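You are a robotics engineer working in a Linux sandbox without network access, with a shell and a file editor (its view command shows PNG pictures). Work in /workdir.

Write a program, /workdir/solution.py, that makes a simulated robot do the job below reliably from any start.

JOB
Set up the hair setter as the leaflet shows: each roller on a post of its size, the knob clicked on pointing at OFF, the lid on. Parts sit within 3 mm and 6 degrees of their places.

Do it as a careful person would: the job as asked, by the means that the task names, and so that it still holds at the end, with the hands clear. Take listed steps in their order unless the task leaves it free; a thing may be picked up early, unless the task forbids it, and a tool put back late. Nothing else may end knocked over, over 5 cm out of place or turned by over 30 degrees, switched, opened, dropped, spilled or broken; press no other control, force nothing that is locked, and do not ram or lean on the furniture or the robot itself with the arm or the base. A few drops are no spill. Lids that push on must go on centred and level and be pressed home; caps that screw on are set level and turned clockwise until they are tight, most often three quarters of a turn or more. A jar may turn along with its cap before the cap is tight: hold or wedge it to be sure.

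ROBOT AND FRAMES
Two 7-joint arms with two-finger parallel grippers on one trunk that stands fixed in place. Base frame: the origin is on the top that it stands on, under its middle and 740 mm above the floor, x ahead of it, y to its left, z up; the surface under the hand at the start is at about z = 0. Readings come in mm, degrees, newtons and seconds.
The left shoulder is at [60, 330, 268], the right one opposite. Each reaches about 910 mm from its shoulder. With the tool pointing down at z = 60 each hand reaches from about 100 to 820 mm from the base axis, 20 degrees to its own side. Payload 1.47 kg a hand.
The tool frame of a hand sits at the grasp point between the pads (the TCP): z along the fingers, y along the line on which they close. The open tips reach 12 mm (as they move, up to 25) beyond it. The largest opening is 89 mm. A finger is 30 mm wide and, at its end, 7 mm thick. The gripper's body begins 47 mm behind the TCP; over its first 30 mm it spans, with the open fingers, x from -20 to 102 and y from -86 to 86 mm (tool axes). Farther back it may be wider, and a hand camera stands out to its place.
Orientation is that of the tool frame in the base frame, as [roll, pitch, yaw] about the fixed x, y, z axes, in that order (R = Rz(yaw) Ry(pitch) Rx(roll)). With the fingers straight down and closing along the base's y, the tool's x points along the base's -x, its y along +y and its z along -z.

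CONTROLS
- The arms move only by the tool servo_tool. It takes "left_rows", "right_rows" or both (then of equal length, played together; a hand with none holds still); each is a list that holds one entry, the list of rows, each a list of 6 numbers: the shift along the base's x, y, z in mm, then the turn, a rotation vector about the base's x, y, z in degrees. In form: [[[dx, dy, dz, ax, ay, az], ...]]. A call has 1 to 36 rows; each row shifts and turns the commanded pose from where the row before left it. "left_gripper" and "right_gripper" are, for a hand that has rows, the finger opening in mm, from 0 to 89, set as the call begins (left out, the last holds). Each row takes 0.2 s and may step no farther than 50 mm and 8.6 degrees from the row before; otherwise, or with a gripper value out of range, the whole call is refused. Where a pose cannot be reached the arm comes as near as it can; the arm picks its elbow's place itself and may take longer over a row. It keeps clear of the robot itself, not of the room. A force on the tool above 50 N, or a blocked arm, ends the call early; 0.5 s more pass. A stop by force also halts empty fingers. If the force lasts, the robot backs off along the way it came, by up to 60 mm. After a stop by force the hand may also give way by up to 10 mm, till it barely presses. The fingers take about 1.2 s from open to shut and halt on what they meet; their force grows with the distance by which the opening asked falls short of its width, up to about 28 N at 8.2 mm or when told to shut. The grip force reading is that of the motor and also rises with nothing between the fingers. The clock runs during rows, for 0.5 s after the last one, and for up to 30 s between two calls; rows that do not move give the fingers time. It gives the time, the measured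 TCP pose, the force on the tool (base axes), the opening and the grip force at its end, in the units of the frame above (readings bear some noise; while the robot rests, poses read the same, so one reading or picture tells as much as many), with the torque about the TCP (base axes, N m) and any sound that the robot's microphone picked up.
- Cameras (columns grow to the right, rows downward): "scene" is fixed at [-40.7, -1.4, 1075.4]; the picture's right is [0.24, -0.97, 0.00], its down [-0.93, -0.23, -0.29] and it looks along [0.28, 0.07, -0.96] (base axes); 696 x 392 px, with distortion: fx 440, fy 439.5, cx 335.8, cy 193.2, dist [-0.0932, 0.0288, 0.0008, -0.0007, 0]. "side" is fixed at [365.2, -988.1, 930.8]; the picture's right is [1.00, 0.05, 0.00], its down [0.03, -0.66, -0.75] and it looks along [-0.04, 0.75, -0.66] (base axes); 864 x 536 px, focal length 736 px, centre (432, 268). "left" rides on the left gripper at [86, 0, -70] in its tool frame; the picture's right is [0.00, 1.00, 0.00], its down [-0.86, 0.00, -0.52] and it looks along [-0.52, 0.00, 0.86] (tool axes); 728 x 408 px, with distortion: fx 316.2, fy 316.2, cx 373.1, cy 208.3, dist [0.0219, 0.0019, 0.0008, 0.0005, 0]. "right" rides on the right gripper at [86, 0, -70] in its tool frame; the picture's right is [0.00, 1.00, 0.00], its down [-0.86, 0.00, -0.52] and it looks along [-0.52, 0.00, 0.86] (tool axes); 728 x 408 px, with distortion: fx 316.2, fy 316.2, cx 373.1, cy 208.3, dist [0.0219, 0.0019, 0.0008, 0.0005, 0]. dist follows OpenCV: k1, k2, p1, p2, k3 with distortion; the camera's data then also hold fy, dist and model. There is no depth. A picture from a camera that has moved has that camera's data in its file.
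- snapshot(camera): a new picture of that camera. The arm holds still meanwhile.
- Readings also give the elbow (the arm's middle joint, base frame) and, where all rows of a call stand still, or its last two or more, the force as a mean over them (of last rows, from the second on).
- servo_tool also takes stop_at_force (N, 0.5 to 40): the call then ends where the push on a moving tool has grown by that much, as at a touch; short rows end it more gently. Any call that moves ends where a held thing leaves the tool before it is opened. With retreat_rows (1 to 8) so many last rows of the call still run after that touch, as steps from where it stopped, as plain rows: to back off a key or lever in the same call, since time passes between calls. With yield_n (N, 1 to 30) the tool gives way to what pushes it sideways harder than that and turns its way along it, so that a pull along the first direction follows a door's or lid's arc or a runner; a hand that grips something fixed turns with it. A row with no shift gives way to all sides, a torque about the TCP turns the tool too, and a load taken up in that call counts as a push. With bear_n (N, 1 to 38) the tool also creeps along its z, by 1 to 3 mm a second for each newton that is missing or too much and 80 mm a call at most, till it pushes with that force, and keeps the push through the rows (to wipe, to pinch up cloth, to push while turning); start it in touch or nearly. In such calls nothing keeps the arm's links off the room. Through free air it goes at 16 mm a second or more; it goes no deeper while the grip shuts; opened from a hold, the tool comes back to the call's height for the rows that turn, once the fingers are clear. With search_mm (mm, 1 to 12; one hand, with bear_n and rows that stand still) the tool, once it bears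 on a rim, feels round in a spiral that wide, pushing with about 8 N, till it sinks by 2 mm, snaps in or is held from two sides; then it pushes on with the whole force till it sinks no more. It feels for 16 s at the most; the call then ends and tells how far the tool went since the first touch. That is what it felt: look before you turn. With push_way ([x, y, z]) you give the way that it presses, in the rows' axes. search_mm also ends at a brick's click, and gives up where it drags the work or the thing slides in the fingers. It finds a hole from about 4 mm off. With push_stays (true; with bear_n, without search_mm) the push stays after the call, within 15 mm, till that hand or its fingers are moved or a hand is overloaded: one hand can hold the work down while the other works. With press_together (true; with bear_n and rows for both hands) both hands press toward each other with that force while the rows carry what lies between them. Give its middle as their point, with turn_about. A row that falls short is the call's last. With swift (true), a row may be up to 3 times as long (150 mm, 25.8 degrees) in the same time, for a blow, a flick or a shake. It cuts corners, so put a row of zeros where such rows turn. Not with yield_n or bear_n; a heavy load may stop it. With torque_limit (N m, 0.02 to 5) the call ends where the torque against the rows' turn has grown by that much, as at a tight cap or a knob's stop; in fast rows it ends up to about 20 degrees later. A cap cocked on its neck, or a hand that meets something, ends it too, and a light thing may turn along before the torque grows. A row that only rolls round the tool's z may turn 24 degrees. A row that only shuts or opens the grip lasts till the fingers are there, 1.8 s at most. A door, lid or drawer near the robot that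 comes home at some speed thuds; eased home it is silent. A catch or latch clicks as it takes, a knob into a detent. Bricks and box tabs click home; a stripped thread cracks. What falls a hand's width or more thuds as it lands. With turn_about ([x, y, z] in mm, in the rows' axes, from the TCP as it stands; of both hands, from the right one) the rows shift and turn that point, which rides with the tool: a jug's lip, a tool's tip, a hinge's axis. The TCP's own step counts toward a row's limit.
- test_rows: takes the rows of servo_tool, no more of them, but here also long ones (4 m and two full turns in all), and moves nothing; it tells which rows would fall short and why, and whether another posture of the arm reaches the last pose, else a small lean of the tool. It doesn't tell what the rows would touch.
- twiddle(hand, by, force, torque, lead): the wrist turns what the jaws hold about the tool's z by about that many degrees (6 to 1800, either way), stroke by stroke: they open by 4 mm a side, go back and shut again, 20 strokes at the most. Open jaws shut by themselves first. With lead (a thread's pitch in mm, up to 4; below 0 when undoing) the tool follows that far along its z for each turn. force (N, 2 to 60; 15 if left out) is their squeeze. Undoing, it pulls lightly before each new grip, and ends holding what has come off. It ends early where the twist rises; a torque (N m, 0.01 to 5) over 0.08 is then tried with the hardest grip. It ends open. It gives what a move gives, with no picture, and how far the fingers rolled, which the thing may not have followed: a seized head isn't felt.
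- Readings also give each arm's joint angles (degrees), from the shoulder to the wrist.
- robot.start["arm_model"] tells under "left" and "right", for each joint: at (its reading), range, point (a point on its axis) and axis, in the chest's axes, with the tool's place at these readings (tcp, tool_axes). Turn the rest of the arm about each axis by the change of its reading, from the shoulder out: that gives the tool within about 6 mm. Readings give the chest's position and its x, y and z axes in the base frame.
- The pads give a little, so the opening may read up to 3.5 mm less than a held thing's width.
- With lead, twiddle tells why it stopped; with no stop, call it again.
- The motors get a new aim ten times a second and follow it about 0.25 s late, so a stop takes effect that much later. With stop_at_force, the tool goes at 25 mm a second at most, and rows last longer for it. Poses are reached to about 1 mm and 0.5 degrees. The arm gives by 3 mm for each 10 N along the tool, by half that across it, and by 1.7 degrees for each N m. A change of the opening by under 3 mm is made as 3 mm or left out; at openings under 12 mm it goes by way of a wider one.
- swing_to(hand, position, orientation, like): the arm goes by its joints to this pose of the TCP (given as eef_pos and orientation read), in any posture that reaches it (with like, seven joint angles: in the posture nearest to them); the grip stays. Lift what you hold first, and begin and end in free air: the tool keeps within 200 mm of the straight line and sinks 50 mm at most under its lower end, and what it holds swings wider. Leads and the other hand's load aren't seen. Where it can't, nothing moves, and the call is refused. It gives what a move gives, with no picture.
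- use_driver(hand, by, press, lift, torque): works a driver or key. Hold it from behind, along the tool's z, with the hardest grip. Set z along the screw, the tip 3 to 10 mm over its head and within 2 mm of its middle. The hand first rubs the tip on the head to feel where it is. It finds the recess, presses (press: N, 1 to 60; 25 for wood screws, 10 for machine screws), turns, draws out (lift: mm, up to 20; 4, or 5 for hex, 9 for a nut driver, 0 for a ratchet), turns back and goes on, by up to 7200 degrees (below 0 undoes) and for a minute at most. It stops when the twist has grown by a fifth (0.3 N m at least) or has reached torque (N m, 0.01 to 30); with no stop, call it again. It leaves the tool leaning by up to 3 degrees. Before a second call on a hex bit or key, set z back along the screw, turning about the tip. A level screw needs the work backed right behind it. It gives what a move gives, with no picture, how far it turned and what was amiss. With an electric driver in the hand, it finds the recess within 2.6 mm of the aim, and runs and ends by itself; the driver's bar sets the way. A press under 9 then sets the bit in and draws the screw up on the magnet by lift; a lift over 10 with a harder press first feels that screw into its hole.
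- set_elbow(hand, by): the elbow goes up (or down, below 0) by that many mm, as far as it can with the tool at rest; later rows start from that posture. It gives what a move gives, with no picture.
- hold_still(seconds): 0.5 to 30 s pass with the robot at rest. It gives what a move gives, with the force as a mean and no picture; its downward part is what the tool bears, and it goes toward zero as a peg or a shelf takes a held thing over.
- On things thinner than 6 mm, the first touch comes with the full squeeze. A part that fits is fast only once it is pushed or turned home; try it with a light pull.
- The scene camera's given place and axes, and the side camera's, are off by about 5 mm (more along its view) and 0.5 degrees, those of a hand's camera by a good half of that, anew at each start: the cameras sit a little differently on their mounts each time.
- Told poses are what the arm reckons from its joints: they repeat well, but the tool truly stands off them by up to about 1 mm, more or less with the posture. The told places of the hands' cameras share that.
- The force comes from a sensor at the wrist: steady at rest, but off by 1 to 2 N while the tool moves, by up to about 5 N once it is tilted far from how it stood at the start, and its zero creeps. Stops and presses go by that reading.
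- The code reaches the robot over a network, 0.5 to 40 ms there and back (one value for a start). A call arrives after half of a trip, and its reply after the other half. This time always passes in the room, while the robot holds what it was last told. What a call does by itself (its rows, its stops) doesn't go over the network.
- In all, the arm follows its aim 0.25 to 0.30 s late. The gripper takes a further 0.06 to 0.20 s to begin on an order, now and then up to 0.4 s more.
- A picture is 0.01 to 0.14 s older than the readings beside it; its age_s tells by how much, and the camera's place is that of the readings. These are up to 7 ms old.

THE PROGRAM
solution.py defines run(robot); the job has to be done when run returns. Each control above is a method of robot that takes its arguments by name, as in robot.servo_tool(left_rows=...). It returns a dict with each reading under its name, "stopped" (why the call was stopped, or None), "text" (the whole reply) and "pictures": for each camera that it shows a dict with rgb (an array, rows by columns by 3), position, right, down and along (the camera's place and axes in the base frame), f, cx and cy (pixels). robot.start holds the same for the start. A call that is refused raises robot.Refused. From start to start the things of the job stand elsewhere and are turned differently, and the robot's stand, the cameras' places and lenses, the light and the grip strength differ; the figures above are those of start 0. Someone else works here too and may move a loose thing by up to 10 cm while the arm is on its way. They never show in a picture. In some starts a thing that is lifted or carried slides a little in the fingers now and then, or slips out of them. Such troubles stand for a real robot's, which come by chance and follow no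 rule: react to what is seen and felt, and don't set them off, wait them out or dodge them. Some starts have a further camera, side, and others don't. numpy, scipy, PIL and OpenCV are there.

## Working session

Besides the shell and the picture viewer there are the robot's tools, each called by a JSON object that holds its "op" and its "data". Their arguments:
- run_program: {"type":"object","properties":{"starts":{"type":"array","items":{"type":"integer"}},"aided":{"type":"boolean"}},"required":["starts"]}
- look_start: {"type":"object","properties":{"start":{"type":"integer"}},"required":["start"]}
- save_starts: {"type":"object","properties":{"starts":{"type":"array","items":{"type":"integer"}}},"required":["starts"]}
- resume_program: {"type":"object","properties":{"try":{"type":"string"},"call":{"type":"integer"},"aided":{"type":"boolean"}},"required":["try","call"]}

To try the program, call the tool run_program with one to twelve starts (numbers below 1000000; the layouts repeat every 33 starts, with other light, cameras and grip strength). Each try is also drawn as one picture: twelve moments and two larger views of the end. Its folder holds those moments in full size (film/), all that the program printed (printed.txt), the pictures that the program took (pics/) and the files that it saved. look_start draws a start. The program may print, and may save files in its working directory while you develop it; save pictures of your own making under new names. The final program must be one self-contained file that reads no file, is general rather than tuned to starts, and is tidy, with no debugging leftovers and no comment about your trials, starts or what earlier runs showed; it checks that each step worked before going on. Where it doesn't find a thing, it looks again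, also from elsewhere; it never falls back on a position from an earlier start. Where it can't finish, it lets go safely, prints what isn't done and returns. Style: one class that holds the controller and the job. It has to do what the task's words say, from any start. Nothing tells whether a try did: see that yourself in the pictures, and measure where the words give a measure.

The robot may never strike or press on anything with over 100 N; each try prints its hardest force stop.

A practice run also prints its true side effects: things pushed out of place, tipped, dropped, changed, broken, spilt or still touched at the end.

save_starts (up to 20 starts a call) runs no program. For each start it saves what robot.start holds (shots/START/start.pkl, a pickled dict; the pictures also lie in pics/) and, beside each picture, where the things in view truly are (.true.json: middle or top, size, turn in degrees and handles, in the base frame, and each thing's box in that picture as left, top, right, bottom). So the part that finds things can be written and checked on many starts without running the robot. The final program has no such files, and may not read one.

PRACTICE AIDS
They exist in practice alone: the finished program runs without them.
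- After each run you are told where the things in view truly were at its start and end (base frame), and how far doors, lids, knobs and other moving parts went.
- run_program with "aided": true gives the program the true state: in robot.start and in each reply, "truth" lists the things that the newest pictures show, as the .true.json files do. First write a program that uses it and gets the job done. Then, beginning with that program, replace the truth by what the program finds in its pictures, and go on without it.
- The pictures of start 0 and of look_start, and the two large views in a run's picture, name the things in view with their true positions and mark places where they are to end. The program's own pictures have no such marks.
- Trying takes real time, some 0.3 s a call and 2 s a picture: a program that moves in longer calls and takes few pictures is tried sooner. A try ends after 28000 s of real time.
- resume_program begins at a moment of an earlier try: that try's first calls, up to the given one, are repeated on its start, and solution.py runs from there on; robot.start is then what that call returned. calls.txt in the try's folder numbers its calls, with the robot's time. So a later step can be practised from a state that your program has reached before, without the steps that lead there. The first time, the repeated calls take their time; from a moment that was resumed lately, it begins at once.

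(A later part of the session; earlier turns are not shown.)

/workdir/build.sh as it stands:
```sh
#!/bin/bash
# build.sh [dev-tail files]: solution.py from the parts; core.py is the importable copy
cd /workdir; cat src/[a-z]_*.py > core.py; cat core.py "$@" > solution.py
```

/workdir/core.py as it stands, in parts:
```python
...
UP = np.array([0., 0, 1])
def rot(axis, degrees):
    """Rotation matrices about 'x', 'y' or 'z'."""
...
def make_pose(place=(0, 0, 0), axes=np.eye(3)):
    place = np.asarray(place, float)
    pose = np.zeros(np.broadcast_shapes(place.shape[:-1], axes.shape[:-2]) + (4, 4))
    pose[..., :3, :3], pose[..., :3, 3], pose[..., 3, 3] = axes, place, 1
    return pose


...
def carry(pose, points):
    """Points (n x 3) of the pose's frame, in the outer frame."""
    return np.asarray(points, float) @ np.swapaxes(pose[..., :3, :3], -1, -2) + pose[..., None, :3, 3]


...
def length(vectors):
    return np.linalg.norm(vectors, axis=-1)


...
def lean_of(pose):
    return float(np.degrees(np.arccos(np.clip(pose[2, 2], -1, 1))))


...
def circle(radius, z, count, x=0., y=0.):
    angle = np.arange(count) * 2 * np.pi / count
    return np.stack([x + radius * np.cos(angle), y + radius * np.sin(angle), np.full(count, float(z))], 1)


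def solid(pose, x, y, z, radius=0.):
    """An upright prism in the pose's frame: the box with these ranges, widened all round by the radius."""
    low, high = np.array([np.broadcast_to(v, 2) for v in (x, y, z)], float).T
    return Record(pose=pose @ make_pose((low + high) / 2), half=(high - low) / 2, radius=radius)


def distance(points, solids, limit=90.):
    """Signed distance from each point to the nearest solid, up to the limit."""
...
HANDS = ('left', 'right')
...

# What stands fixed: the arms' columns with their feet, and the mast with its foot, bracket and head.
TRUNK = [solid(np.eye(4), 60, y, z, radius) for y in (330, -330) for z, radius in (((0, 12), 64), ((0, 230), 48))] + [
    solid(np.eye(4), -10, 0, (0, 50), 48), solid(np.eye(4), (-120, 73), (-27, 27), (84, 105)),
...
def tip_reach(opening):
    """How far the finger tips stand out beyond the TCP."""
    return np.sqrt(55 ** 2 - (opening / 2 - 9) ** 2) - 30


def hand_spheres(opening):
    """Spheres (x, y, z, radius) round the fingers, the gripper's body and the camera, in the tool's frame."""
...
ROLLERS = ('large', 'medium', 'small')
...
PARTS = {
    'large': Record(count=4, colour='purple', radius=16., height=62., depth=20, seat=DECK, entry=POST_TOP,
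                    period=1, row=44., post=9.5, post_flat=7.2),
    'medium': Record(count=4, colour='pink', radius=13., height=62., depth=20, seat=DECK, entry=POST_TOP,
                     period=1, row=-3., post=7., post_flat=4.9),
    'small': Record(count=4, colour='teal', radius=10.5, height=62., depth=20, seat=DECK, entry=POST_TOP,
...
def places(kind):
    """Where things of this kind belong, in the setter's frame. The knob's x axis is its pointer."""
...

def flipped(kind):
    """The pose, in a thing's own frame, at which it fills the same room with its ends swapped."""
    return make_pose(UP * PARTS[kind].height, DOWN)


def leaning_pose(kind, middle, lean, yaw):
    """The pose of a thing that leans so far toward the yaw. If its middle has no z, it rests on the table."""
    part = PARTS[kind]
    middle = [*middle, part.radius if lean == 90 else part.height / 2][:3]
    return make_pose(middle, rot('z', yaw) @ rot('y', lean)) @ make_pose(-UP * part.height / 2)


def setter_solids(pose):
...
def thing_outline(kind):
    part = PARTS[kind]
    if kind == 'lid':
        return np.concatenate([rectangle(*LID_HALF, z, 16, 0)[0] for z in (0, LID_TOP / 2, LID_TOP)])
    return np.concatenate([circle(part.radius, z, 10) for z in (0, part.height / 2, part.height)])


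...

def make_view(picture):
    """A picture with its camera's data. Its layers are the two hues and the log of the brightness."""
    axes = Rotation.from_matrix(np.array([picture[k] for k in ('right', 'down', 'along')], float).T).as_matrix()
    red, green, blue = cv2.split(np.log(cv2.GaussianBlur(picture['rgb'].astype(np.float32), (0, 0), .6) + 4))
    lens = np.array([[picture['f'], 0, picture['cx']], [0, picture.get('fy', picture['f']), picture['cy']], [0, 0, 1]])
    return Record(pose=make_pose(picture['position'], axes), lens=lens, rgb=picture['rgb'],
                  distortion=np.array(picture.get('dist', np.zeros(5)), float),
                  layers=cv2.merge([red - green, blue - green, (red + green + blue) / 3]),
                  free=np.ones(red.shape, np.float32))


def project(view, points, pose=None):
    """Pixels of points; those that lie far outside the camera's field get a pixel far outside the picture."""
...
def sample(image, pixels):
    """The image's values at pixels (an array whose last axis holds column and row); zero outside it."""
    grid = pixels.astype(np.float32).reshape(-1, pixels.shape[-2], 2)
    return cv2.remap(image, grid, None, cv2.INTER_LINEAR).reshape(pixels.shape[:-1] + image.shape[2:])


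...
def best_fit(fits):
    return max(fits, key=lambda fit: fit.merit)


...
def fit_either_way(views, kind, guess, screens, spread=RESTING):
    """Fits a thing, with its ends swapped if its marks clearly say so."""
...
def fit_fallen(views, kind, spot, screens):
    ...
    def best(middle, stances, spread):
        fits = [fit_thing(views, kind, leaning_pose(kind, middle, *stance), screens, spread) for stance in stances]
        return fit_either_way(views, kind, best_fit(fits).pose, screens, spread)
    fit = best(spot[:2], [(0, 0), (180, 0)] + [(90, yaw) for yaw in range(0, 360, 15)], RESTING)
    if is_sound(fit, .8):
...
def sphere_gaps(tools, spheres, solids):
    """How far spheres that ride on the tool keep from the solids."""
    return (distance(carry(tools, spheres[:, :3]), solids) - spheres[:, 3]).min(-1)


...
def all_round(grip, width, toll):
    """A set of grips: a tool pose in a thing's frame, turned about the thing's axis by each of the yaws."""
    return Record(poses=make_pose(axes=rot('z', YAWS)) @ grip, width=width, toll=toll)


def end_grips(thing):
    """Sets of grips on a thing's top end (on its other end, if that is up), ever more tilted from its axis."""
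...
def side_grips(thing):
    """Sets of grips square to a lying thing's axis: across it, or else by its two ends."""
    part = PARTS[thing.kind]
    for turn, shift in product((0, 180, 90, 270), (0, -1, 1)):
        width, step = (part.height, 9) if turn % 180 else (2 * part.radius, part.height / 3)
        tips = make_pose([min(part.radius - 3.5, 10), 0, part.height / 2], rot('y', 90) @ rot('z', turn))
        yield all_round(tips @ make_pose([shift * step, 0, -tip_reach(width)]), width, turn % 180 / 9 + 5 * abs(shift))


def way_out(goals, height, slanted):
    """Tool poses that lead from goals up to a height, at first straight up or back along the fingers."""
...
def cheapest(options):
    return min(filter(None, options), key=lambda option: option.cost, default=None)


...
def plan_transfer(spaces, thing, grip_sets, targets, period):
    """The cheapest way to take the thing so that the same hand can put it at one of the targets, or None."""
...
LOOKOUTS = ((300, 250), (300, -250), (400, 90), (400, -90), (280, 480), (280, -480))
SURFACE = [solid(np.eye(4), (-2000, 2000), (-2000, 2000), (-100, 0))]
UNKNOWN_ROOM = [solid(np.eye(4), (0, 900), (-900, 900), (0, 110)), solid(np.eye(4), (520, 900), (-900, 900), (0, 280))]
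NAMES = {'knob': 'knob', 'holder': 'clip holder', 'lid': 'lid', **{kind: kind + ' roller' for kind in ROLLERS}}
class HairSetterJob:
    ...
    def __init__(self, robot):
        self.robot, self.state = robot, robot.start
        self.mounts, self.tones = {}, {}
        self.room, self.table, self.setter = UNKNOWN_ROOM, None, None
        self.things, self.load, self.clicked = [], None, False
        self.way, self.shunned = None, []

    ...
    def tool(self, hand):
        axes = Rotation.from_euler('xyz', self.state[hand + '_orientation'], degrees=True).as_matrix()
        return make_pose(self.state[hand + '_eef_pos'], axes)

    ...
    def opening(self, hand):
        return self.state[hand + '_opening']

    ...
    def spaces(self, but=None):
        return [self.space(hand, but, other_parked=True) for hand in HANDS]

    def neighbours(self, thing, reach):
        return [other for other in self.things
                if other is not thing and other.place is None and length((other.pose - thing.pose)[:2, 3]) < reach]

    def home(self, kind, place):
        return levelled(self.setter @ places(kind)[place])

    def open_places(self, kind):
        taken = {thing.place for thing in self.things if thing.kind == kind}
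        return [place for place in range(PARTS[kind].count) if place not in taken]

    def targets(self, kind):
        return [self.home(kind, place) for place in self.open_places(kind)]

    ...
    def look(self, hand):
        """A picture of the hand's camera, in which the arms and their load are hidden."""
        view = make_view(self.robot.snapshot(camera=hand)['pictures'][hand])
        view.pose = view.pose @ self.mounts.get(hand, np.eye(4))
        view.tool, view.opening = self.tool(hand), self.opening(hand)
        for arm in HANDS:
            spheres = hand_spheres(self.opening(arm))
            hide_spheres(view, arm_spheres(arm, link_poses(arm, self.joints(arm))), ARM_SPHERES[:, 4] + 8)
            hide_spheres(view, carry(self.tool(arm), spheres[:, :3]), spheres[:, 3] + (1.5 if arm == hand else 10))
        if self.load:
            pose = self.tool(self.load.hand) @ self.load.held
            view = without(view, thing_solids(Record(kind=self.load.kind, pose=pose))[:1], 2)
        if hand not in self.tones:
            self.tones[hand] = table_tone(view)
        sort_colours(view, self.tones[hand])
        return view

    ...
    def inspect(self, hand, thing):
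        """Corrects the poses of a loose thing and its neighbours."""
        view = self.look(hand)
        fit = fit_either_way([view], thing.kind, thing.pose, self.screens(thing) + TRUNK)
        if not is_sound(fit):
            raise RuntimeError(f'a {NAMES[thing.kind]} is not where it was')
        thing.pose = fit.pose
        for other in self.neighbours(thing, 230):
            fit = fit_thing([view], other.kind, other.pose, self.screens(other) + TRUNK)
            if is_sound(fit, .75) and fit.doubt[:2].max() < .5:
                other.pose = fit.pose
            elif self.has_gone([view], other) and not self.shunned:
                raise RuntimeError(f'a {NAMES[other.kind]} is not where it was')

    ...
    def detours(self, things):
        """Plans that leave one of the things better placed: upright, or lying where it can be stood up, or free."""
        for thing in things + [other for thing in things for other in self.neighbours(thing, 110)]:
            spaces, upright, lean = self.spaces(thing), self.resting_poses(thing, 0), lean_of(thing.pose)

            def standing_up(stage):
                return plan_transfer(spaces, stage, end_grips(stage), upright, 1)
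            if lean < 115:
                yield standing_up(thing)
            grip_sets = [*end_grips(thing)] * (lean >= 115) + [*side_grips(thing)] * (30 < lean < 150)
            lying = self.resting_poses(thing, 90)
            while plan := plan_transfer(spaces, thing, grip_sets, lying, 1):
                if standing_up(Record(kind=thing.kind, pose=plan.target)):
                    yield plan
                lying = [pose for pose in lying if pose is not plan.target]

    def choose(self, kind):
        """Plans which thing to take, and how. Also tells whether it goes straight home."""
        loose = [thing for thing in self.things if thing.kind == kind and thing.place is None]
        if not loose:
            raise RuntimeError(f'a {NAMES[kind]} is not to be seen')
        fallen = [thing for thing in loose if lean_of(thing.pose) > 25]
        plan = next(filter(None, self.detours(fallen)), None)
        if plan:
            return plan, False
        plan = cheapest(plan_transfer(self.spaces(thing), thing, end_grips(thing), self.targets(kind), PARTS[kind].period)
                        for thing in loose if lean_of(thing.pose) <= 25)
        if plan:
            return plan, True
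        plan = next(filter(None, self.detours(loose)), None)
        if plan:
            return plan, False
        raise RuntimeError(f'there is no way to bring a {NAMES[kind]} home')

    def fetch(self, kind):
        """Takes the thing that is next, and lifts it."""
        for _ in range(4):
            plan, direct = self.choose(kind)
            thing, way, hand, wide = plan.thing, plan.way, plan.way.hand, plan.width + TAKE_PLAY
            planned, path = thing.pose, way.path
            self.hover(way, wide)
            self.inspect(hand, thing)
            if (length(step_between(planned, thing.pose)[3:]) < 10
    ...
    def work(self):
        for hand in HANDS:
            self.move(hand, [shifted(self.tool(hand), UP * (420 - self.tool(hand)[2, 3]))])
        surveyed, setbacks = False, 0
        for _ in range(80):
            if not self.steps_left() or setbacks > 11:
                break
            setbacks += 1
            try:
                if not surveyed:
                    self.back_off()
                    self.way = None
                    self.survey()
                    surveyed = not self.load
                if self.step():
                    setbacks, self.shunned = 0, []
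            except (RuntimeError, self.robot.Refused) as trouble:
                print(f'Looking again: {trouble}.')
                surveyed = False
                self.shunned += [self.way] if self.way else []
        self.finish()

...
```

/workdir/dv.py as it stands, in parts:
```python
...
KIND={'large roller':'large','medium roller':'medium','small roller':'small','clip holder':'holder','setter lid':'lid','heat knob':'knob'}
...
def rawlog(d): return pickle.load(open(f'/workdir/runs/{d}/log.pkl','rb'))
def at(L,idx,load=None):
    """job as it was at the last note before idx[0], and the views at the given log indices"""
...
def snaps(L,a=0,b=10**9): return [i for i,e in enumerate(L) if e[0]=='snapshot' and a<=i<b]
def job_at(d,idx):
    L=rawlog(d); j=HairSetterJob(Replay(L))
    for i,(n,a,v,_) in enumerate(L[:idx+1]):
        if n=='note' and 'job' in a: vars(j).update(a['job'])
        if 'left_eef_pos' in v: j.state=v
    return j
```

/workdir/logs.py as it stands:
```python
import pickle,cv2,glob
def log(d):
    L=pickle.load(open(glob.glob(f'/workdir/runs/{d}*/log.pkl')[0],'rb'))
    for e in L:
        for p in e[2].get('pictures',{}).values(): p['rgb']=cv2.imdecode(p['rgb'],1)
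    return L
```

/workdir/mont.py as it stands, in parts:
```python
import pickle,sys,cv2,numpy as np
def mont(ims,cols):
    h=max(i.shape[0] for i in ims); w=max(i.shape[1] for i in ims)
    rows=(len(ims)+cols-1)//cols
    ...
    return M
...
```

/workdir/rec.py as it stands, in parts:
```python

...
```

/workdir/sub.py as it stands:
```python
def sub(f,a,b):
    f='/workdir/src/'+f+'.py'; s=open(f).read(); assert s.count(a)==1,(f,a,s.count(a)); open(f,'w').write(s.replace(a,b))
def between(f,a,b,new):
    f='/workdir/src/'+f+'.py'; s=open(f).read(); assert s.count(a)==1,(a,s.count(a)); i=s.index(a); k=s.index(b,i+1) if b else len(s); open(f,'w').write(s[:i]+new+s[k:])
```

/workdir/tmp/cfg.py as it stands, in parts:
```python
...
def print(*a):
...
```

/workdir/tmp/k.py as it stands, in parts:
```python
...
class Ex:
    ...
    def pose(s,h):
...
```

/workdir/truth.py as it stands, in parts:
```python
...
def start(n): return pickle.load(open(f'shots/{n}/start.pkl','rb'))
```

```bash
cd /workdir && export OMP_NUM_THREADS=1; python tl.py 017_start10 large 52 200 | grep -v align | cut -c1-135;  python tl.py 017_start10 medium 366 600 | grep -v align | cut -c1-135; python tl.py 017_start10 knob 1275 1400 | cut -c1-135;  python tl.py 017_start5 large 355 372 | cut -c1-135
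```

```text
89    fit_fallen 0.95 297 [ 445.2 -132.8   15.9] lean 90 to 77 true [445.0, -134.0, 16.0] tilt 90 yaw -13.0
95    inspect 0.96 107 [ 445.8 -132.3   15.9] lean 90 to 77 true [445.0, -134.0, 16.0] tilt 90 yaw -13.0
103    inspect 0.90 100 [ 445.3 -133.6   15.9] lean 90 to 77 true [445.0, -134.0, 16.0] tilt 90 yaw -13.0
109 r 22.0 31.6 [ 451.6 -106.1   31.7] z [-0.11 -0.49 -0.87] [0. 0. 0.] true [445.0, -134.0, 16.0] tilt 90 yaw -14.0
149    fit_fallen 0.91 241 [392.3  54.2  16. ] lean 90 to 105 true [393.0, 54.0, 16.0] tilt 90 yaw 15.0
158    inspect 0.99 78 [393.3  55.5  16. ] lean 90 to 105 true [393.0, 54.0, 16.0] tilt 90 yaw 15.0
170    inspect 0.93 103 [393.2  54.7  16. ] lean 90 to 105 true [393.0, 54.0, 16.0] tilt 90 yaw 15.0
180 r 22.0 31.2 [386.8  80.8  31.6] z [ 0.13 -0.49 -0.87] [-0.  0. -0.] true [394.0, 54.0, 16.0] tilt 90 yaw 15.0
187 r ): the force on the to 31.2 [504.2 285.3  58.8] z [-0.22  0.84 -0.5 ] [-0.  0.  0.] true [500.0, 300.0, 31.0] tilt 1 yaw 27.0
188 r 38.0 37.6 [504.3 285.3  58.7] z [-0.23  0.84 -0.5 ] [-0. -0.  0.] true [500.0, 300.0, 31.0] tilt 0 yaw 28.0
195    inspect 0.99 123 [461.  139.3  31. ] lean 0 to -143 true [462.0, 138.0, 31.0] tilt 0 yaw -168.0
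397    inspect 0.98 114 [293.4  83.3  31. ] lean 0 to -71 true [294.0, 82.0, 31.0] tilt 0 yaw -31.0
406    inspect 0.88 102 [294.2  83.2  31. ] lean 0 to -168 true [294.0, 82.0, 31.0] tilt 0 yaw -31.0
413 r 16.0 25.9 [293.6  82.6  66.8] z [ 0.  0. -1.] [-0.  0.  0.] true [294.0, 82.0, 31.0] tilt 0 yaw -31.0
414 r ): the held thing left 15.6 [294.3  83.3 205. ] z [-0.  0. -1.] [0. 1. 0.] true [255.0, 90.0, 16.0] tilt 92 yaw 108.0
443    fit_fallen 0.84 69 [189.4  29.9  13. ] lean 90 to -141 true [191.0, 31.0, 13.0] tilt 90 yaw -51.0
446    fit_fallen 1.00 82 [250.1 102.3  13. ] lean 90 to 17 true [251.0, 103.0, 13.0] tilt 90 yaw 107.0
455    inspect 1.00 80 [190.5  32.2  13. ] lean 90 to -141 true [191.0, 31.0, 13.0] tilt 90 yaw -51.0
465    inspect 0.95 76 [190.9  31.7  13. ] lean 90 to -141 true [191.0, 31.0, 13.0] tilt 90 yaw -51.0
473 r 52.0 61.9 [190.6  31.9  23.7] z [ 0.  0. -1.] [0. 0. 0.] true [191.0, 31.0, 13.0] tilt 90 yaw -51.0
479 r ): the force on the to 61.9 [440.  100.5  23.9] z [ 0.  0. -1.] [-0.  1.  1.] true [440.0, 100.0, 13.0] tilt 90 yaw -90.0
480 r 68.0 68.4 [440.  100.5  23.9] z [ 0.  0. -1.] [-0.  0.  0.] true [440.0, 101.0, 13.0] tilt 90 yaw -90.0
487    inspect 1.00 80 [250.1 103.9  13. ] lean 90 to 17 true [251.0, 103.0, 13.0] tilt 90 yaw 107.0
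495    inspect 0.96 77 [250.6 103.9  13. ] lean 90 to 17 true [251.0, 103.0, 13.0] tilt 90 yaw 107.0
501 r 16.0 25.6 [280.3 113.6  31.9] z [-0.67 -0.2  -0.71] [-0.  0.  0.] true [251.0, 104.0, 13.0] tilt 90 yaw 107.0
507 r ): the held thing left 16.3 [481.7 260.9  98.2] z [ 0.71  0.   -0.7 ] [0. 0. 0.] true [520.0, 195.0, 13.0] tilt 90 yaw 18.0
543    fit_fallen 0.82 217 [439.5 100.4  13. ] lean 90 to -180 true [440.0, 101.0, 13.0] tilt 90 yaw -90.0
550    fit_fallen 0.93 229 [519.3 194.4  13. ] lean 90 to 108 true [520.0, 195.0, 13.0] tilt 90 yaw 18.0
559    inspect 1.00 80 [440.7 101.8  13. ] lean 90 to -180 true [440.0, 101.0, 13.0] tilt 90 yaw -90.0
565    inspect 0.95 76 [440.4 101.6  13. ] lean 90 to -180 true [440.0, 101.0, 13.0] tilt 90 yaw -90.0
569 r 16.0 25.6 [409.6 100.7  31.7] z [ 0.71  0.   -0.71] [0. 0. 0.] true [440.0, 100.0, 13.0] tilt 90 yaw -89.0
576 r ): the force on the to 25.6 [196.1  29.2  61.8] z [-0.61 -0.36 -0.71] [-0.  0.  1.] true [180.0, 20.0, 31.0] tilt 0 yaw -48.0
577 r 32.0 31.6 [196.   29.3  61.7] z [-0.61 -0.36 -0.71] [-0.  1.  0.] true [180.0, 20.0, 31.0] tilt 0 yaw -48.0
587    inspect 1.00 80 [520.6 193.5  13. ] lean 90 to 108 true [520.0, 195.0, 13.0] tilt 90 yaw 18.0
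591    inspect 0.94 75 [520.1 194.   13. ] lean 90 to 108 true [520.0, 195.0, 13.0] tilt 90 yaw 18.0
593 l 52.0 61.9 [520.7 193.4  24.5] z [-0.  0. -1.] [-0.  0.  0.] true [520.0, 194.0, 13.0] tilt 90 yaw 18.0
599 l : the force on the too 61.9 [400.8  58.8  24.5] z [ 0.    0.01 -1.  ] [-0.  0.  0.] true [401.0, 60.0, 13.0] tilt 90 yaw 0.0
1276    inspect 1.00 85 [ 125.9 -574.8    9. ] lean 0 to 103 true [125.0, -573.0, 9.0] tilt 0 yaw 91.0
1280    inspect 1.00 85 [ 125.8 -574.8    9. ] lean 0 to 100 true [125.0, -573.0, 9.0] tilt 0 yaw 91.0
1284    inspect 0.99 84 [ 125.6 -574.5    9. ] lean 0 to 106 true [125.0, -573.0, 9.0] tilt 0 yaw 91.0
1286 r 20.0 29.5 [ 125.9 -574.5   30.5] z [-0.01 -0.01 -1.  ] [-0.  0. -0.] true [125.0, -573.0, 9.0] tilt 0 yaw 91.0
1312    inspect 0.95 56 [ 250.1 -511.7    9. ] lean 180 to -122 -
1317    inspect 1.00 59 [ 250.3 -511.2    9. ] lean 180 to 163 -
1322    inspect 0.93 55 [ 250.  -511.8    9. ] lean 180 to -102 -
1325 r 20.0 29.2 [ 244.8 -528.1   29.5] z [ 0.26  0.82 -0.51] [-1.  0.  0.] true [250.0, -512.0, 9.0] tilt 180 yaw 29.0
1333 r ): the force on the to 28.8 [439.7 120.1  35.4] z [ 0.51  0.   -0.86] [-1. -0.  1.] true [455.0, 119.0, 15.0] tilt 90 yaw 90.0
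1334 r 36.0 36.0 [439.7 120.1  35.4] z [ 0.51  0.   -0.86] [-0.  0. -0.] true [455.0, 119.0, 15.0] tilt 90 yaw 90.0
1344    inspect 0.96 82 [455.6 118.   15. ] lean 90 to 0 true [455.0, 119.0, 15.0] tilt 90 yaw 90.0
1348    inspect 0.88 75 [455.  118.3  15. ] lean 90 to 2 true [455.0, 119.0, 15.0] tilt 90 yaw 90.0
1350 l 20.0 30.0 [475.1 119.4  32.2] z [-0.5  -0.01 -0.87] [-1. -0.  1.] true [455.0, 120.0, 15.0] tilt 88 yaw 89.0
1356 l : the force on the too 30.0 [447.6 109.1  29.6] z [ 0.61  0.61 -0.5 ] [-1. -0.  0.] true [460.0, 121.0, 9.0] tilt 0 yaw 90.0
1357 l 36.0 35.5 [447.7 109.1  29.6] z [ 0.61  0.61 -0.5 ] [-1. -0.  0.] true [460.0, 121.0, 9.0] tilt 0 yaw 90.0
1367    inspect 0.96 82 [461.  121.7   9. ] lean 0 to 157 true [460.0, 121.0, 9.0] tilt 0 yaw 90.0
1371    inspect 0.98 83 [460.9 123.1   9. ] lean 0 to -136 true [460.0, 121.0, 9.0] tilt 0 yaw 90.0
1375    inspect 0.98 83 [460.7 122.2   9. ] lean 0 to -119 true [460.0, 121.0, 9.0] tilt 0 yaw 90.0
1377 r 20.0 29.5 [460.9 121.5  30.1] z [-0. -0. -1.] [-1.  0.  0.] true [461.0, 121.0, 9.0] tilt 0 yaw 90.0
1382    align 0.95 52 [ 275.4 -374.1  179.1] lean 0 to 67 true [276.0, -374.0, 179.0] tilt 0 yaw -108.0
1387    align 0.80 44 [ 276.8 -375.1   83.3] lean 0 to 71 true [276.0, -376.0, 85.0] tilt 0 yaw -107.0
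1389 r ): the force on the to 29.5 [ 276.7 -376.2   78.9] z [ 0.  0. -1.] [-1.  1. -0.] true [276.0, -376.0, 60.0] tilt 0 yaw -108.0
1390 r ): the force on the to 29.5 [ 276.9 -376.    71.7] z [ 0.  0. -1.] [-2.  1.  3.] true [277.0, -376.0, 53.0] tilt 0 yaw -108.0
1391 r 36.0 35.5 [ 276.9 -376.    71.6] z [ 0.  0. -1.] [-0.  0.  0.] true [276.0, -376.0, 53.0] tilt 0 yaw -108.0
355    inspect 0.99 123 [143.1 509.7  31. ] lean 0 to 88 true [143.0, 511.0, 31.0] tilt 0 yaw -90.0
363    inspect 0.94 116 [142.9 510.3  31. ] lean 0 to 180 true [143.0, 511.0, 31.0] tilt 0 yaw -90.0
369 l 22.0 31.9 [144.5 513.3  66.8] z [-0.13 -0.23 -0.97] [0. 0. 0.] true [144.0, 511.0, 31.0] tilt 0 yaw -90.0
370 l : the held thing left  21.7 [145.6 514.2 183.3] z [-0.13 -0.22 -0.97] [-0.  0.  0.] true [198.0, 492.0, 17.0] tilt 88 yaw -110.0
```

```bash
cd /workdir && export OMP_NUM_THREADS=1; python tl.py 017_start5 lid 1020 1110 | cut -c1-135; python tl.py 017_start13 medium 650 670 | cut -c1-135; python an.py 017_start13 660 665; cat > tmp/v.py <<'E'
import sys; sys.path.insert(0,'/workdir')
from dv import *
ims=[]
for d,i,kind in (('017_start3',1532,'lid'),('017_start5',1020,'lid'),('017_start10',1491,'lid'),('017_start13',2635,'lid'),('017_start3',642,'small'),('017_start10',795,'small')):
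    L=rawlog(d); j,W=at(L,snaps(L,i)[:9])
    t=[t for w in W[2:] for t in w.truth if KIND.get(t['name'])==kind and (kind=='lid' or t['tilt']>8)][0]; print(d,t)
    c=np.array(t['centre']); W=[w for w in W if sample(w.free,project(w,c[None]))[0]>.5]; w=min(W,key=lambda w:length(w.pose[:3,3]-c))
    r=int(min(200,(170 if kind=='lid' else 80)*316/length(w.pose[:3,3]-c))); p=(project(w,c[None])[0]-r).astype(int).clip(0,[728-2*r,408-2*r])
    ims.append(cv2.resize(np.clip(w.rgb[p[1]:p[1]+2*r,p[0]:p[0]+2*r,::-1]*1.3,0,255).astype(np.uint8),(400,400),interpolation=cv2.INTER_CUBIC))
cv2.imwrite('tmp/c1.png',np.vstack([np.hstack(ims[:3]),np.hstack(ims[3:])]))
E
python tmp/v.py
```

```text
1054    inspect 0.17 25 [ 474.5 -435.7   47.5] lean 0 to -167 true [394.0, -92.0, 48.0] tilt 180 yaw 167.0
1074    inspect 0.23 41 [ 474.6 -429.2   47.5] lean 0 to 22 true [394.0, -92.0, 48.0] tilt 180 yaw 167.0
1094    inspect 0.20 35 [ 471.1 -429.    47.5] lean 0 to -94 true [394.0, -92.0, 48.0] tilt 180 yaw 167.0
655    inspect 0.90 104 [319.7 232.1  31. ] lean 0 to 158 true [320.0, 232.0, 31.0] tilt 0 yaw -81.0
662 r 16.0 25.6 [319.7 232.   66.8] z [-0.  0. -1.] [0. 0. 0.] true [320.0, 232.0, 31.0] tilt 0 yaw -81.0
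661 servo r 596.6 {'stop_at_force': 4} [319.7, 232.1, 67.1] 39.6  
662 servo r 598.2 {'right_gripper': 16.0} [319.7, 232.0, 66.8] 25.6  
663 servo r 600.1  [319.8, 232.5, 204.5] 25.6  
664 swing r 601.8  [392.8, 63.5, 240.4] 15.6 [6.3, -5.0, 2.5] ld thing left the tool; the commanded pose is n heard: thud
017_start3 {'name': 'setter lid', 'centre': [335.0, 58.0, 113.0], 'size': [194.0, 146.0, 95.0], 'yaw': -86.0, 'tilt': 11, 'foot_top_z': [46.0, 181.0]}
017_start5 {'name': 'setter lid', 'centre': [394.0, -92.0, 48.0], 'size': [194.0, 146.0, 95.0], 'yaw': 167.0, 'tilt': 180, 'foot_top_z': [0.0, 95.0]}
017_start10 {'name': 'setter lid', 'centre': [498.0, -326.0, 77.0], 'size': [194.0, 146.0, 95.0], 'yaw': 74.0, 'tilt': 115, 'foot_top_z': [-10.0, 163.0]}
017_start13 {'name': 'setter lid', 'centre': [431.0, -219.0, 86.0], 'size': [194.0, 146.0, 95.0], 'yaw': 64.0, 'tilt': 47, 'foot_top_z': [0.0, 171.0]}
017_start3 {'name': 'small roller', 'centre': [292.0, 53.0, 52.0], 'size': [21.0, 21.0, 62.0], 'yaw': -86.0, 'tilt': 90, 'foot_top_z': [38.0, 67.0]}Traceback (most recent call last):
  File "/workdir/tmp/v.py", line 6, in <module>
    t=[t for w in W[2:] for t in w.truth if KIND.get(t['name'])==kind and (kind=='lid' or t['tilt']>8)][0]; print(d,t)
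      ~~~~~~~~~~~~~~~~~~~~~~~~~~~~~~~~~~~~~~~~~~~~~~~~~~~~~~~~~~~~~~~~~~~~~~~~~~~~~~~~~~~~~~~~~~~~~~~~~^^^
IndexError: list index out of range
```

View /workdir/tmp/c1.png

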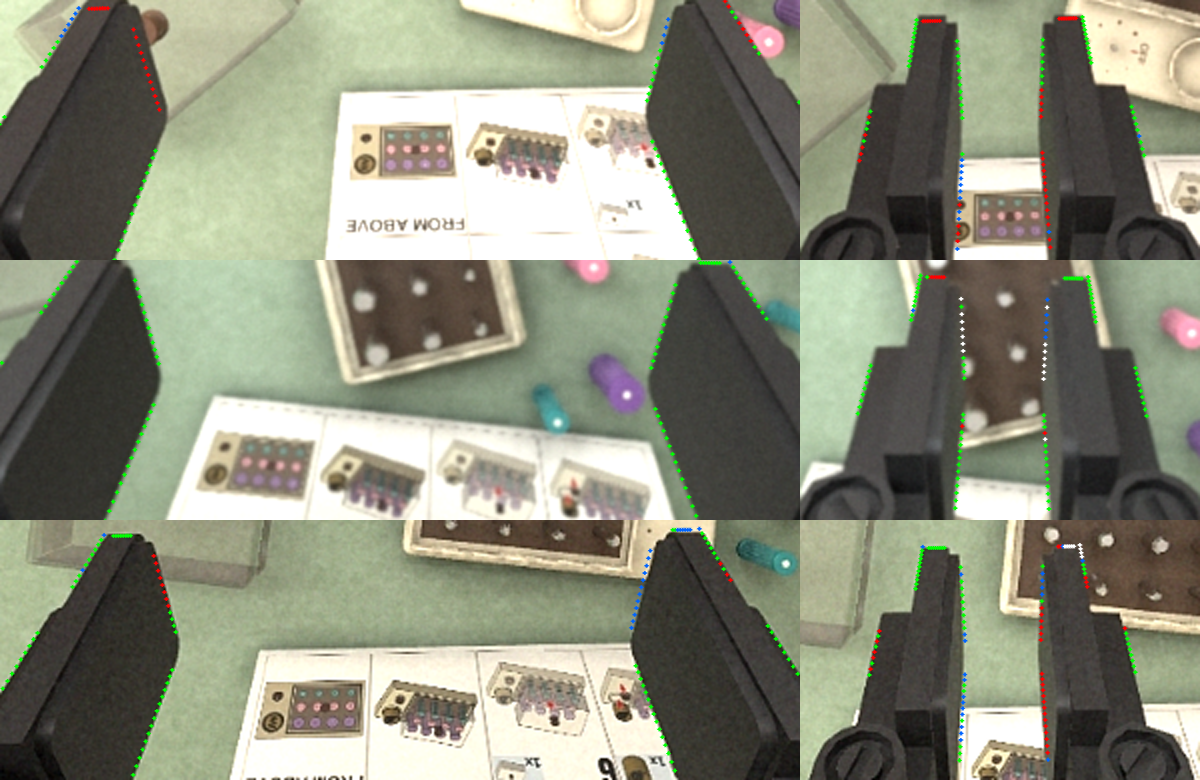

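```bash
cd /workdir && export OMP_NUM_THREADS=1; sed -i "s/(kind=='lid' or t\['tilt'\]>8)/(kind=='lid' or t['centre'][2]>40 and t['centre'][0]>250)/" tmp/v.py; python tmp/v.py | tail -1;  python tl.py 017_start10 small 795 1010 | grep -v align| cut -c1-135
```

```text
017_start10 {'name': 'small roller', 'centre': [339.0, -163.0, 73.0], 'size': [21.0, 21.0, 62.0], 'yaw': -165.0, 'tilt': 0, 'foot_top_z': [42.0, 104.0]}
824    fit_fallen 0.33 53 [ 339.2 -161.8   31. ] lean 0 to -102 true [339.0, -163.0, 73.0] tilt 0 yaw -165.0
825    examine 0.92 279 [ 339.1 -162.2   72.4] lean 0 to -101 true [339.0, -163.0, 73.0] tilt 0 yaw -165.0
831    inspect 1.00 108 [283.5 -83.7  31. ] lean 0 to -81 true [284.0, -85.0, 31.0] tilt 0 yaw -116.0
839    inspect 0.95 103 [283.7 -83.9  31. ] lean 0 to -132 true [284.0, -85.0, 31.0] tilt 0 yaw -116.0
845 r 11.0 20.8 [283.8 -84.4  66.9] z [ 0.  0. -1.] [-0.  0.  0.] true [284.0, -85.0, 31.0] tilt 0 yaw -116.0
857 r ): the force on the to 20.8 [ 315.5 -217.6  108.7] z [ 0.01  0.   -1.  ] [-0.  0.  0.] true [316.0, -218.0, 73.0] tilt 0 yaw -117
858 r 27.0 26.8 [ 315.5 -217.5  108.6] z [ 0.01 -0.01 -1.  ] [-0.  1. -0.] true [316.0, -218.0, 73.0] tilt 0 yaw -117.0
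868    inspect 1.00 107 [281.4 -36.6  31. ] lean 0 to -61 true [282.0, -37.0, 31.0] tilt 0 yaw -101.0
875    inspect 0.94 101 [281.6 -36.7  31. ] lean 0 to -126 true [282.0, -37.0, 31.0] tilt 0 yaw -101.0
880 r 11.0 20.8 [281.4 -37.   67.4] z [ 0. -0. -1.] [-0.  0.  0.] true [282.0, -37.0, 31.0] tilt 0 yaw -101.0
892 r ): the force on the to 20.4 [ 303.5 -262.1  111.3] z [-0.    0.01 -1.  ] [-1.  0.  1.] true [303.0, -263.0, 73.0] tilt 0 yaw -150
893 r 27.0 26.8 [ 303.6 -262.1  111.2] z [-0.01  0.01 -1.  ] [-1.  0. -0.] true [303.0, -263.0, 73.0] tilt 0 yaw -149.0
903    inspect 1.00 107 [ 121.1 -102.6   31. ] lean 0 to 14 true [122.0, -103.0, 31.0] tilt 0 yaw -52.0
909    inspect 0.93 100 [ 121.3 -102.3   31. ] lean 0 to 3 true [122.0, -103.0, 31.0] tilt 0 yaw -52.0
913 r 11.0 20.8 [ 125.4 -101.9   66.2] z [-0.25 -0.07 -0.97] [-0.  1. -0.] true [122.0, -103.0, 31.0] tilt 0 yaw -53.0
925 r ): the force on the to 20.8 [ 293.6 -308.2  107.8] z [-0.23  0.13 -0.97] [-1.  0.  0.] true [290.0, -307.0, 73.0] tilt 0 yaw -98.
926 r 27.0 26.8 [ 293.7 -308.1  107.8] z [-0.23  0.13 -0.97] [-0.  1. -0.] true [290.0, -307.0, 73.0] tilt 0 yaw -98.0
936    inspect 0.93 70 [ 339.7 -162.2   72.4] lean 0 to -103 true [339.0, -163.0, 73.0] tilt 0 yaw -165.0
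941    inspect 0.89 48 [ 340.  -162.5   72.4] lean 0 to -103 true [339.0, -163.0, 73.0] tilt 0 yaw -165.0
943 r ): the force on the to 34.8 [ 327.7 -163.4  110.9] z [ 0.71 -0.   -0.71] [-1.  0.  0.] true [339.0, -163.0, 73.0] tilt 0 yaw -165
970    fit_fallen 0.37 59 [ 339.8 -162.2   31. ] lean 0 to -91 true [339.0, -163.0, 73.0] tilt 0 yaw -165.0
971    examine 0.95 290 [ 339.5 -162.4   72.2] lean 0 to -111 true [339.0, -163.0, 73.0] tilt 0 yaw -165.0
998    fit_fallen 0.60 59 [ 339.4 -162.3   31. ] lean 180 to 58 true [339.0, -163.0, 73.0] tilt 0 yaw -165.0
999    examine 0.82 126 [ 339.4 -162.3   58.6] lean 179 to 89 true [339.0, -163.0, 73.0] tilt 0 yaw -165.0
```

View /workdir/tmp/c1.png

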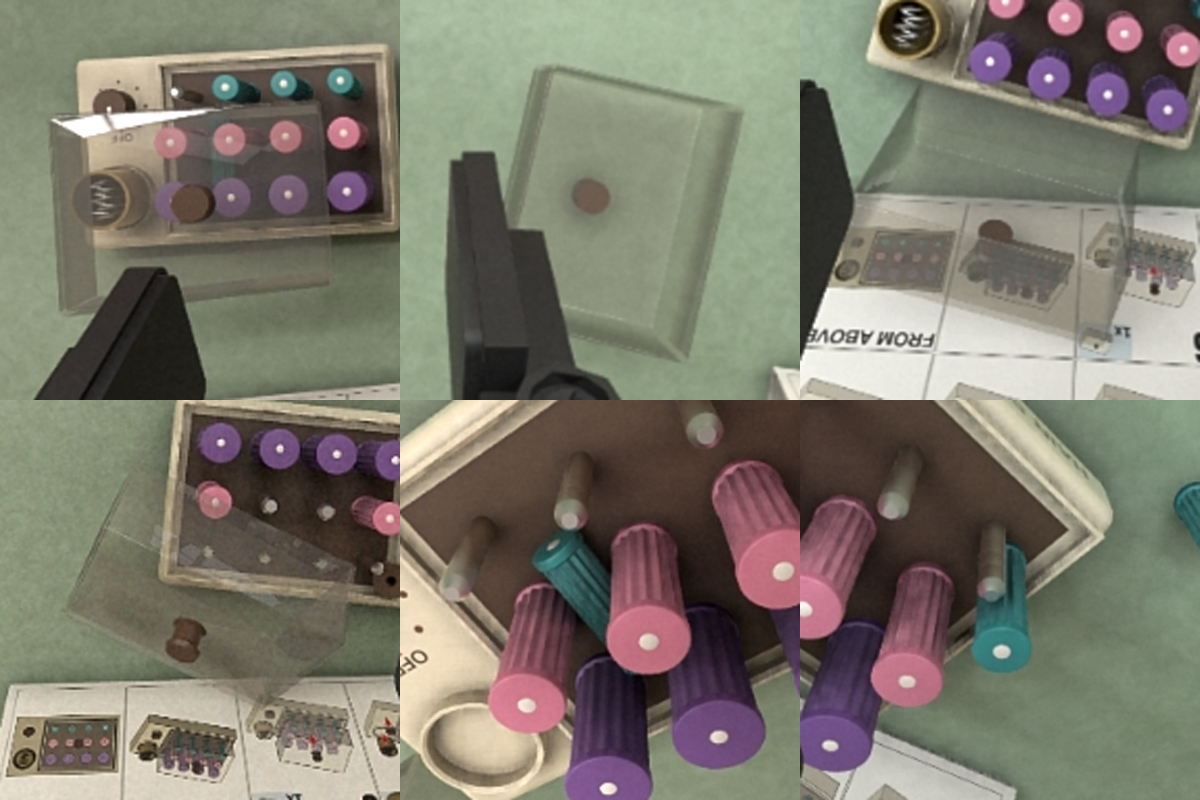

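```bash
cd /workdir && export OMP_NUM_THREADS=1; cat > tmp/d7.py <<'E'
import sys,time; sys.path.insert(0,'/workdir')
from dv import *
S=setter_solids(np.eye(4))+SURFACE
rng=np.random.default_rng(0)
for kind in ROLLERS:
    part=PARTS[kind]; P=[]
    while len(P)<60:
        p=leaning_pose(kind,[rng.uniform(-95,95),rng.uniform(-72,72),42+part.radius+.1],90,rng.uniform(0,360))
        pts=np.concatenate([circle(part.radius,z,16) for z in np.linspace(0,62,12)])
        if distance(carry(p,pts),S).min()>-.1: P.append(p)
    for play,shifts,tilts in ((14,(0,-1,1),(0,)),(8,(0,-1,1),(0,)),(8,np.linspace(-1.33,1.33,9),(0,)),(6,np.linspace(-1.33,1.33,9),(0,))):
        ok=0
        for p in P:
            best=-9
            for turn,shift in product((0,90),shifts):
                width, step = (part.height, 9) if turn % 180 else (2 * part.radius, part.height / 3)
                tips = make_pose([min(part.radius - 3.5, 10), 0, part.height / 2], rot('y', 90) @ rot('z', turn))
                g=all_round(tips @ make_pose([shift * step, 0, -tip_reach(width)]), width,0)
                best=max(best,sphere_gaps(way_out(p@g.poses[[0,1,-1]],200,False)[:,:5],hand_spheres(width+play),S).min(1).max())
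            ok+=best>.5
        print(kind,play,len(shifts),ok/len(P))
E
python tmp/d7.py
```

```text
large 14 3 0.5166666666666667
large 8 3 0.5333333333333333
large 8 9 0.7
large 6 9 0.7166666666666667
medium 14 3 0.5
medium 8 3 0.35
medium 8 9 0.45
medium 6 9 0.4666666666666667
small 14 3 0.21666666666666667
small 8 3 0.23333333333333334
small 8 9 0.2833333333333333
small 6 9 0.2833333333333333
```

```bash
cd /workdir && export OMP_NUM_THREADS=1 && python - <<'E'
from sub import *
sub('f_job',"SURFACE = [solid(np.eye(4), (-2000, 2000), (-2000, 2000), (-100, 0))]\n","")
sub('a_geom',"""# What stands fixed: the arms' columns with their feet, and the mast with its foot, bracket and head.
""","""# What is fixed: the top under the robot, the arms' columns with their feet, and the mast with its foot,
# bracket and head.
SURFACE = [solid(np.eye(4), (-2000, 2000), (-2000, 2000), (-100, 0))]
""")
sub('d_fit','''        return fit_either_way(views, kind, best_fit(fits).pose, screens, spread)
''','''        possible = [fit for fit in fits if distance(carry(fit.pose, thing_outline(kind)), screens + SURFACE).min() > -5]
        return fit_either_way(views, kind, best_fit(possible or fits).pose, screens, spread)
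''')
sub('e_plan','(0, -1, 1)):','(0, -.5, .5, -1, 1)):')
sub('f_job','''        self.mounts, self.tones = {}, {}
''','''        self.tool_in_camera = {hand: np.linalg.inv(make_view(robot.start['pictures'][hand]).pose) @ self.tool(hand)
                               for hand in HANDS}
        self.mounts, self.tones = {}, {}
''')
sub('f_job','''        view.pose = view.pose @ self.mounts.get(hand, np.eye(4))
        view.tool, view.opening = self.tool(hand), self.opening(hand)
''','''        view.tool, view.opening = view.pose @ self.tool_in_camera[hand], self.opening(hand)
        view.pose = view.pose @ self.mounts.get(hand, np.eye(4))
''')
between('f_job','    def neighbours(','    def home(','''    def neighbours(self, thing, reach):
        """The things within reach of a thing, the nearest first."""
        def apart(other):
            return length(middle_of(other)[:2] - middle_of(thing)[:2])
        return sorted((other for other in self.things if other is not thing and apart(other) < reach), key=apart)

    def has_fallen(self, thing):
        """Whether a thing stands neither on the table nor at a place of its kind."""
        at_place = any(length((self.setter @ place - thing.pose)[:2, 3]) < 9 for place in places(thing.kind))
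        return lean_of(thing.pose) > 25 or thing.pose[2, 3] > 20 and not at_place

''')
sub('b_things','''def flipped(''','''def middle_of(thing):
    return carry(thing.pose, [UP * PARTS[thing.kind].height / 2])[0]


def flipped(''')
sub('f_job','''        for other in self.neighbours(thing, 230):
''','''        for other in [other for other in self.neighbours(thing, 230) if other.place is None]:
''')
sub('f_job','''        for thing in things + [other for thing in things for other in self.neighbours(thing, 110)]:
''','''        in_the_way = [other for thing in things for other in self.neighbours(thing, 110)
                      if other.place is None or other.kind != 'knob' and self.has_fallen(thing)]
        for thing in things + in_the_way:
''')
between('f_job','''        loose = [thing for thing in self.things if thing.kind == kind''','    def fetch(','''        plan = next(filter(None, self.detours([thing for thing in self.things if self.has_fallen(thing)])), None)
        if plan:
            return plan, False
        loose = [thing for thing in self.things if thing.kind == kind and thing.place is None]
        if not loose:
            raise RuntimeError(f'a {NAMES[kind]} is not to be seen')
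        standing = [thing for thing in loose if not self.has_fallen(thing)]
        plan = cheapest(plan_transfer(self.spaces(thing), thing, end_grips(thing), self.targets(kind), PARTS[kind].period)
                        for thing in standing)
        if plan:
            return plan, True
        plan = next(filter(None, self.detours(standing)), None)
        if plan:
            return plan, False
        raise RuntimeError(f'there is no way to bring a {NAMES[kind]} home')

''')
sub('f_job','setbacks > 11','setbacks > 15')
E
./build.sh; cat > tmp/d5.py <<'E'
import sys,time; sys.path.insert(0,'/workdir')
from dv import *
for d,i,k in (('017_start3',700,'small'),('017_start10',828,'small')):
    j=job_at(d,i)
    for _ in range(12):
        if not any(map(j.has_fallen,j.things)): break
        t=time.time(); p,direct=j.choose(k); print(d,round(time.time()-t),direct,p.thing.kind,p.thing.place,p.way.hand,p.width,round(p.cost),p.target[:3,3],p.target[:3,2],p.way.path[0,:3,2])
        if direct: break
        p.thing.pose=p.target; p.thing.place=None
E
python tmp/d5.py
```

```text
Traceback (most recent call last):
  File "/workdir/tmp/d5.py", line 4, in <module>
    j=job_at(d,i)
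  File "/workdir/dv.py", line 58, in job_at
    L=rawlog(d); j=HairSetterJob(Replay(L))
                   ~~~~~~~~~~~~~^^^^^^^^^^^
  File "/workdir/core.py", line 1147, in __init__
    self.tool_in_camera = {hand: np.linalg.inv(make_view(robot.start['pictures'][hand]).pose) @ self.tool(hand)
                                               ~~~~~~~~~^^^^^^^^^^^^^^^^^^^^^^^^^^^^^^^
  File "/workdir/core.py", line 390, in make_view
    red, green, blue = cv2.split(np.log(cv2.GaussianBlur(picture['rgb'].astype(np.float32), (0, 0), .6) + 4))
    ^^^^^^^^^^^^^^^^
ValueError: not enough values to unpack (expected 3, got 1)
```

```bash
cd /workdir && export OMP_NUM_THREADS=1 && python - <<'E'
from sub import *
sub('c_vision','''def make_view(picture):
    """A picture with its camera's data. Its layers are the two hues and the log of the brightness."""
    axes = Rotation.from_matrix(np.array([picture[k] for k in ('right', 'down', 'along')], float).T).as_matrix()
''','''def camera_pose(picture):
    axes = np.array([picture[way] for way in ('right', 'down', 'along')], float).T
    return make_pose(picture['position'], Rotation.from_matrix(axes).as_matrix())


def make_view(picture):
    """A picture with its camera's data. Its layers are the two hues and the log of the brightness."""
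''')
sub('c_vision',"pose=make_pose(picture['position'], axes), lens","pose=camera_pose(picture), lens")
sub('f_job',"make_view(robot.start['pictures'][hand]).pose","camera_pose(robot.start['pictures'][hand])")
E
./build.sh; python tmp/d5.py
```

```text
017_start3 5 False large 3 left 32.0 36 [480. 460.   0.] [0. 0. 1.] [-0. -0. -1.]
017_start3 5 False large 2 left 32.0 37 [360. 580.   0.] [0. 0. 1.] [-0. -0. -1.]
017_start3 5 False medium 1 left 26.0 28 [180. 600.   0.] [0. 0. 1.] [-0. -0. -1.]
017_start3 5 False large 1 left 32.0 12 [460. -20.   0.] [0. 0. 1.] [-0. -0. -1.]
017_start3 6 True small None left 21.0 12 [240.08 118.83  41.91] [0. 0. 1.] [ 0.  0. -1.]
017_start10 1 False medium 0 right 26.0 23 [400.  80.   0.] [0. 0. 1.] [ 0.  0. -1.]
017_start10 1 False small None right 21.0 31 [240. 120.   0.] [0. 0. 1.] [ 0.    0.01 -1.  ]
```

```bash
cd /workdir && sed -i "1s/.*/Drop.drops={'small':'B','knob':'B','holder':'B','lid':'B'}/" tmp/cfg.py && ./build.sh rec.py dbg_tail.py tmp/drop.py tmp/cfg.py; rm -rf runs/00[3-8]_*/pics runs/01[0-7]_*/pics; df -h /workdir | tail -1
```

```text
/dev/vda        252G  5.0G   77G   7% /
```

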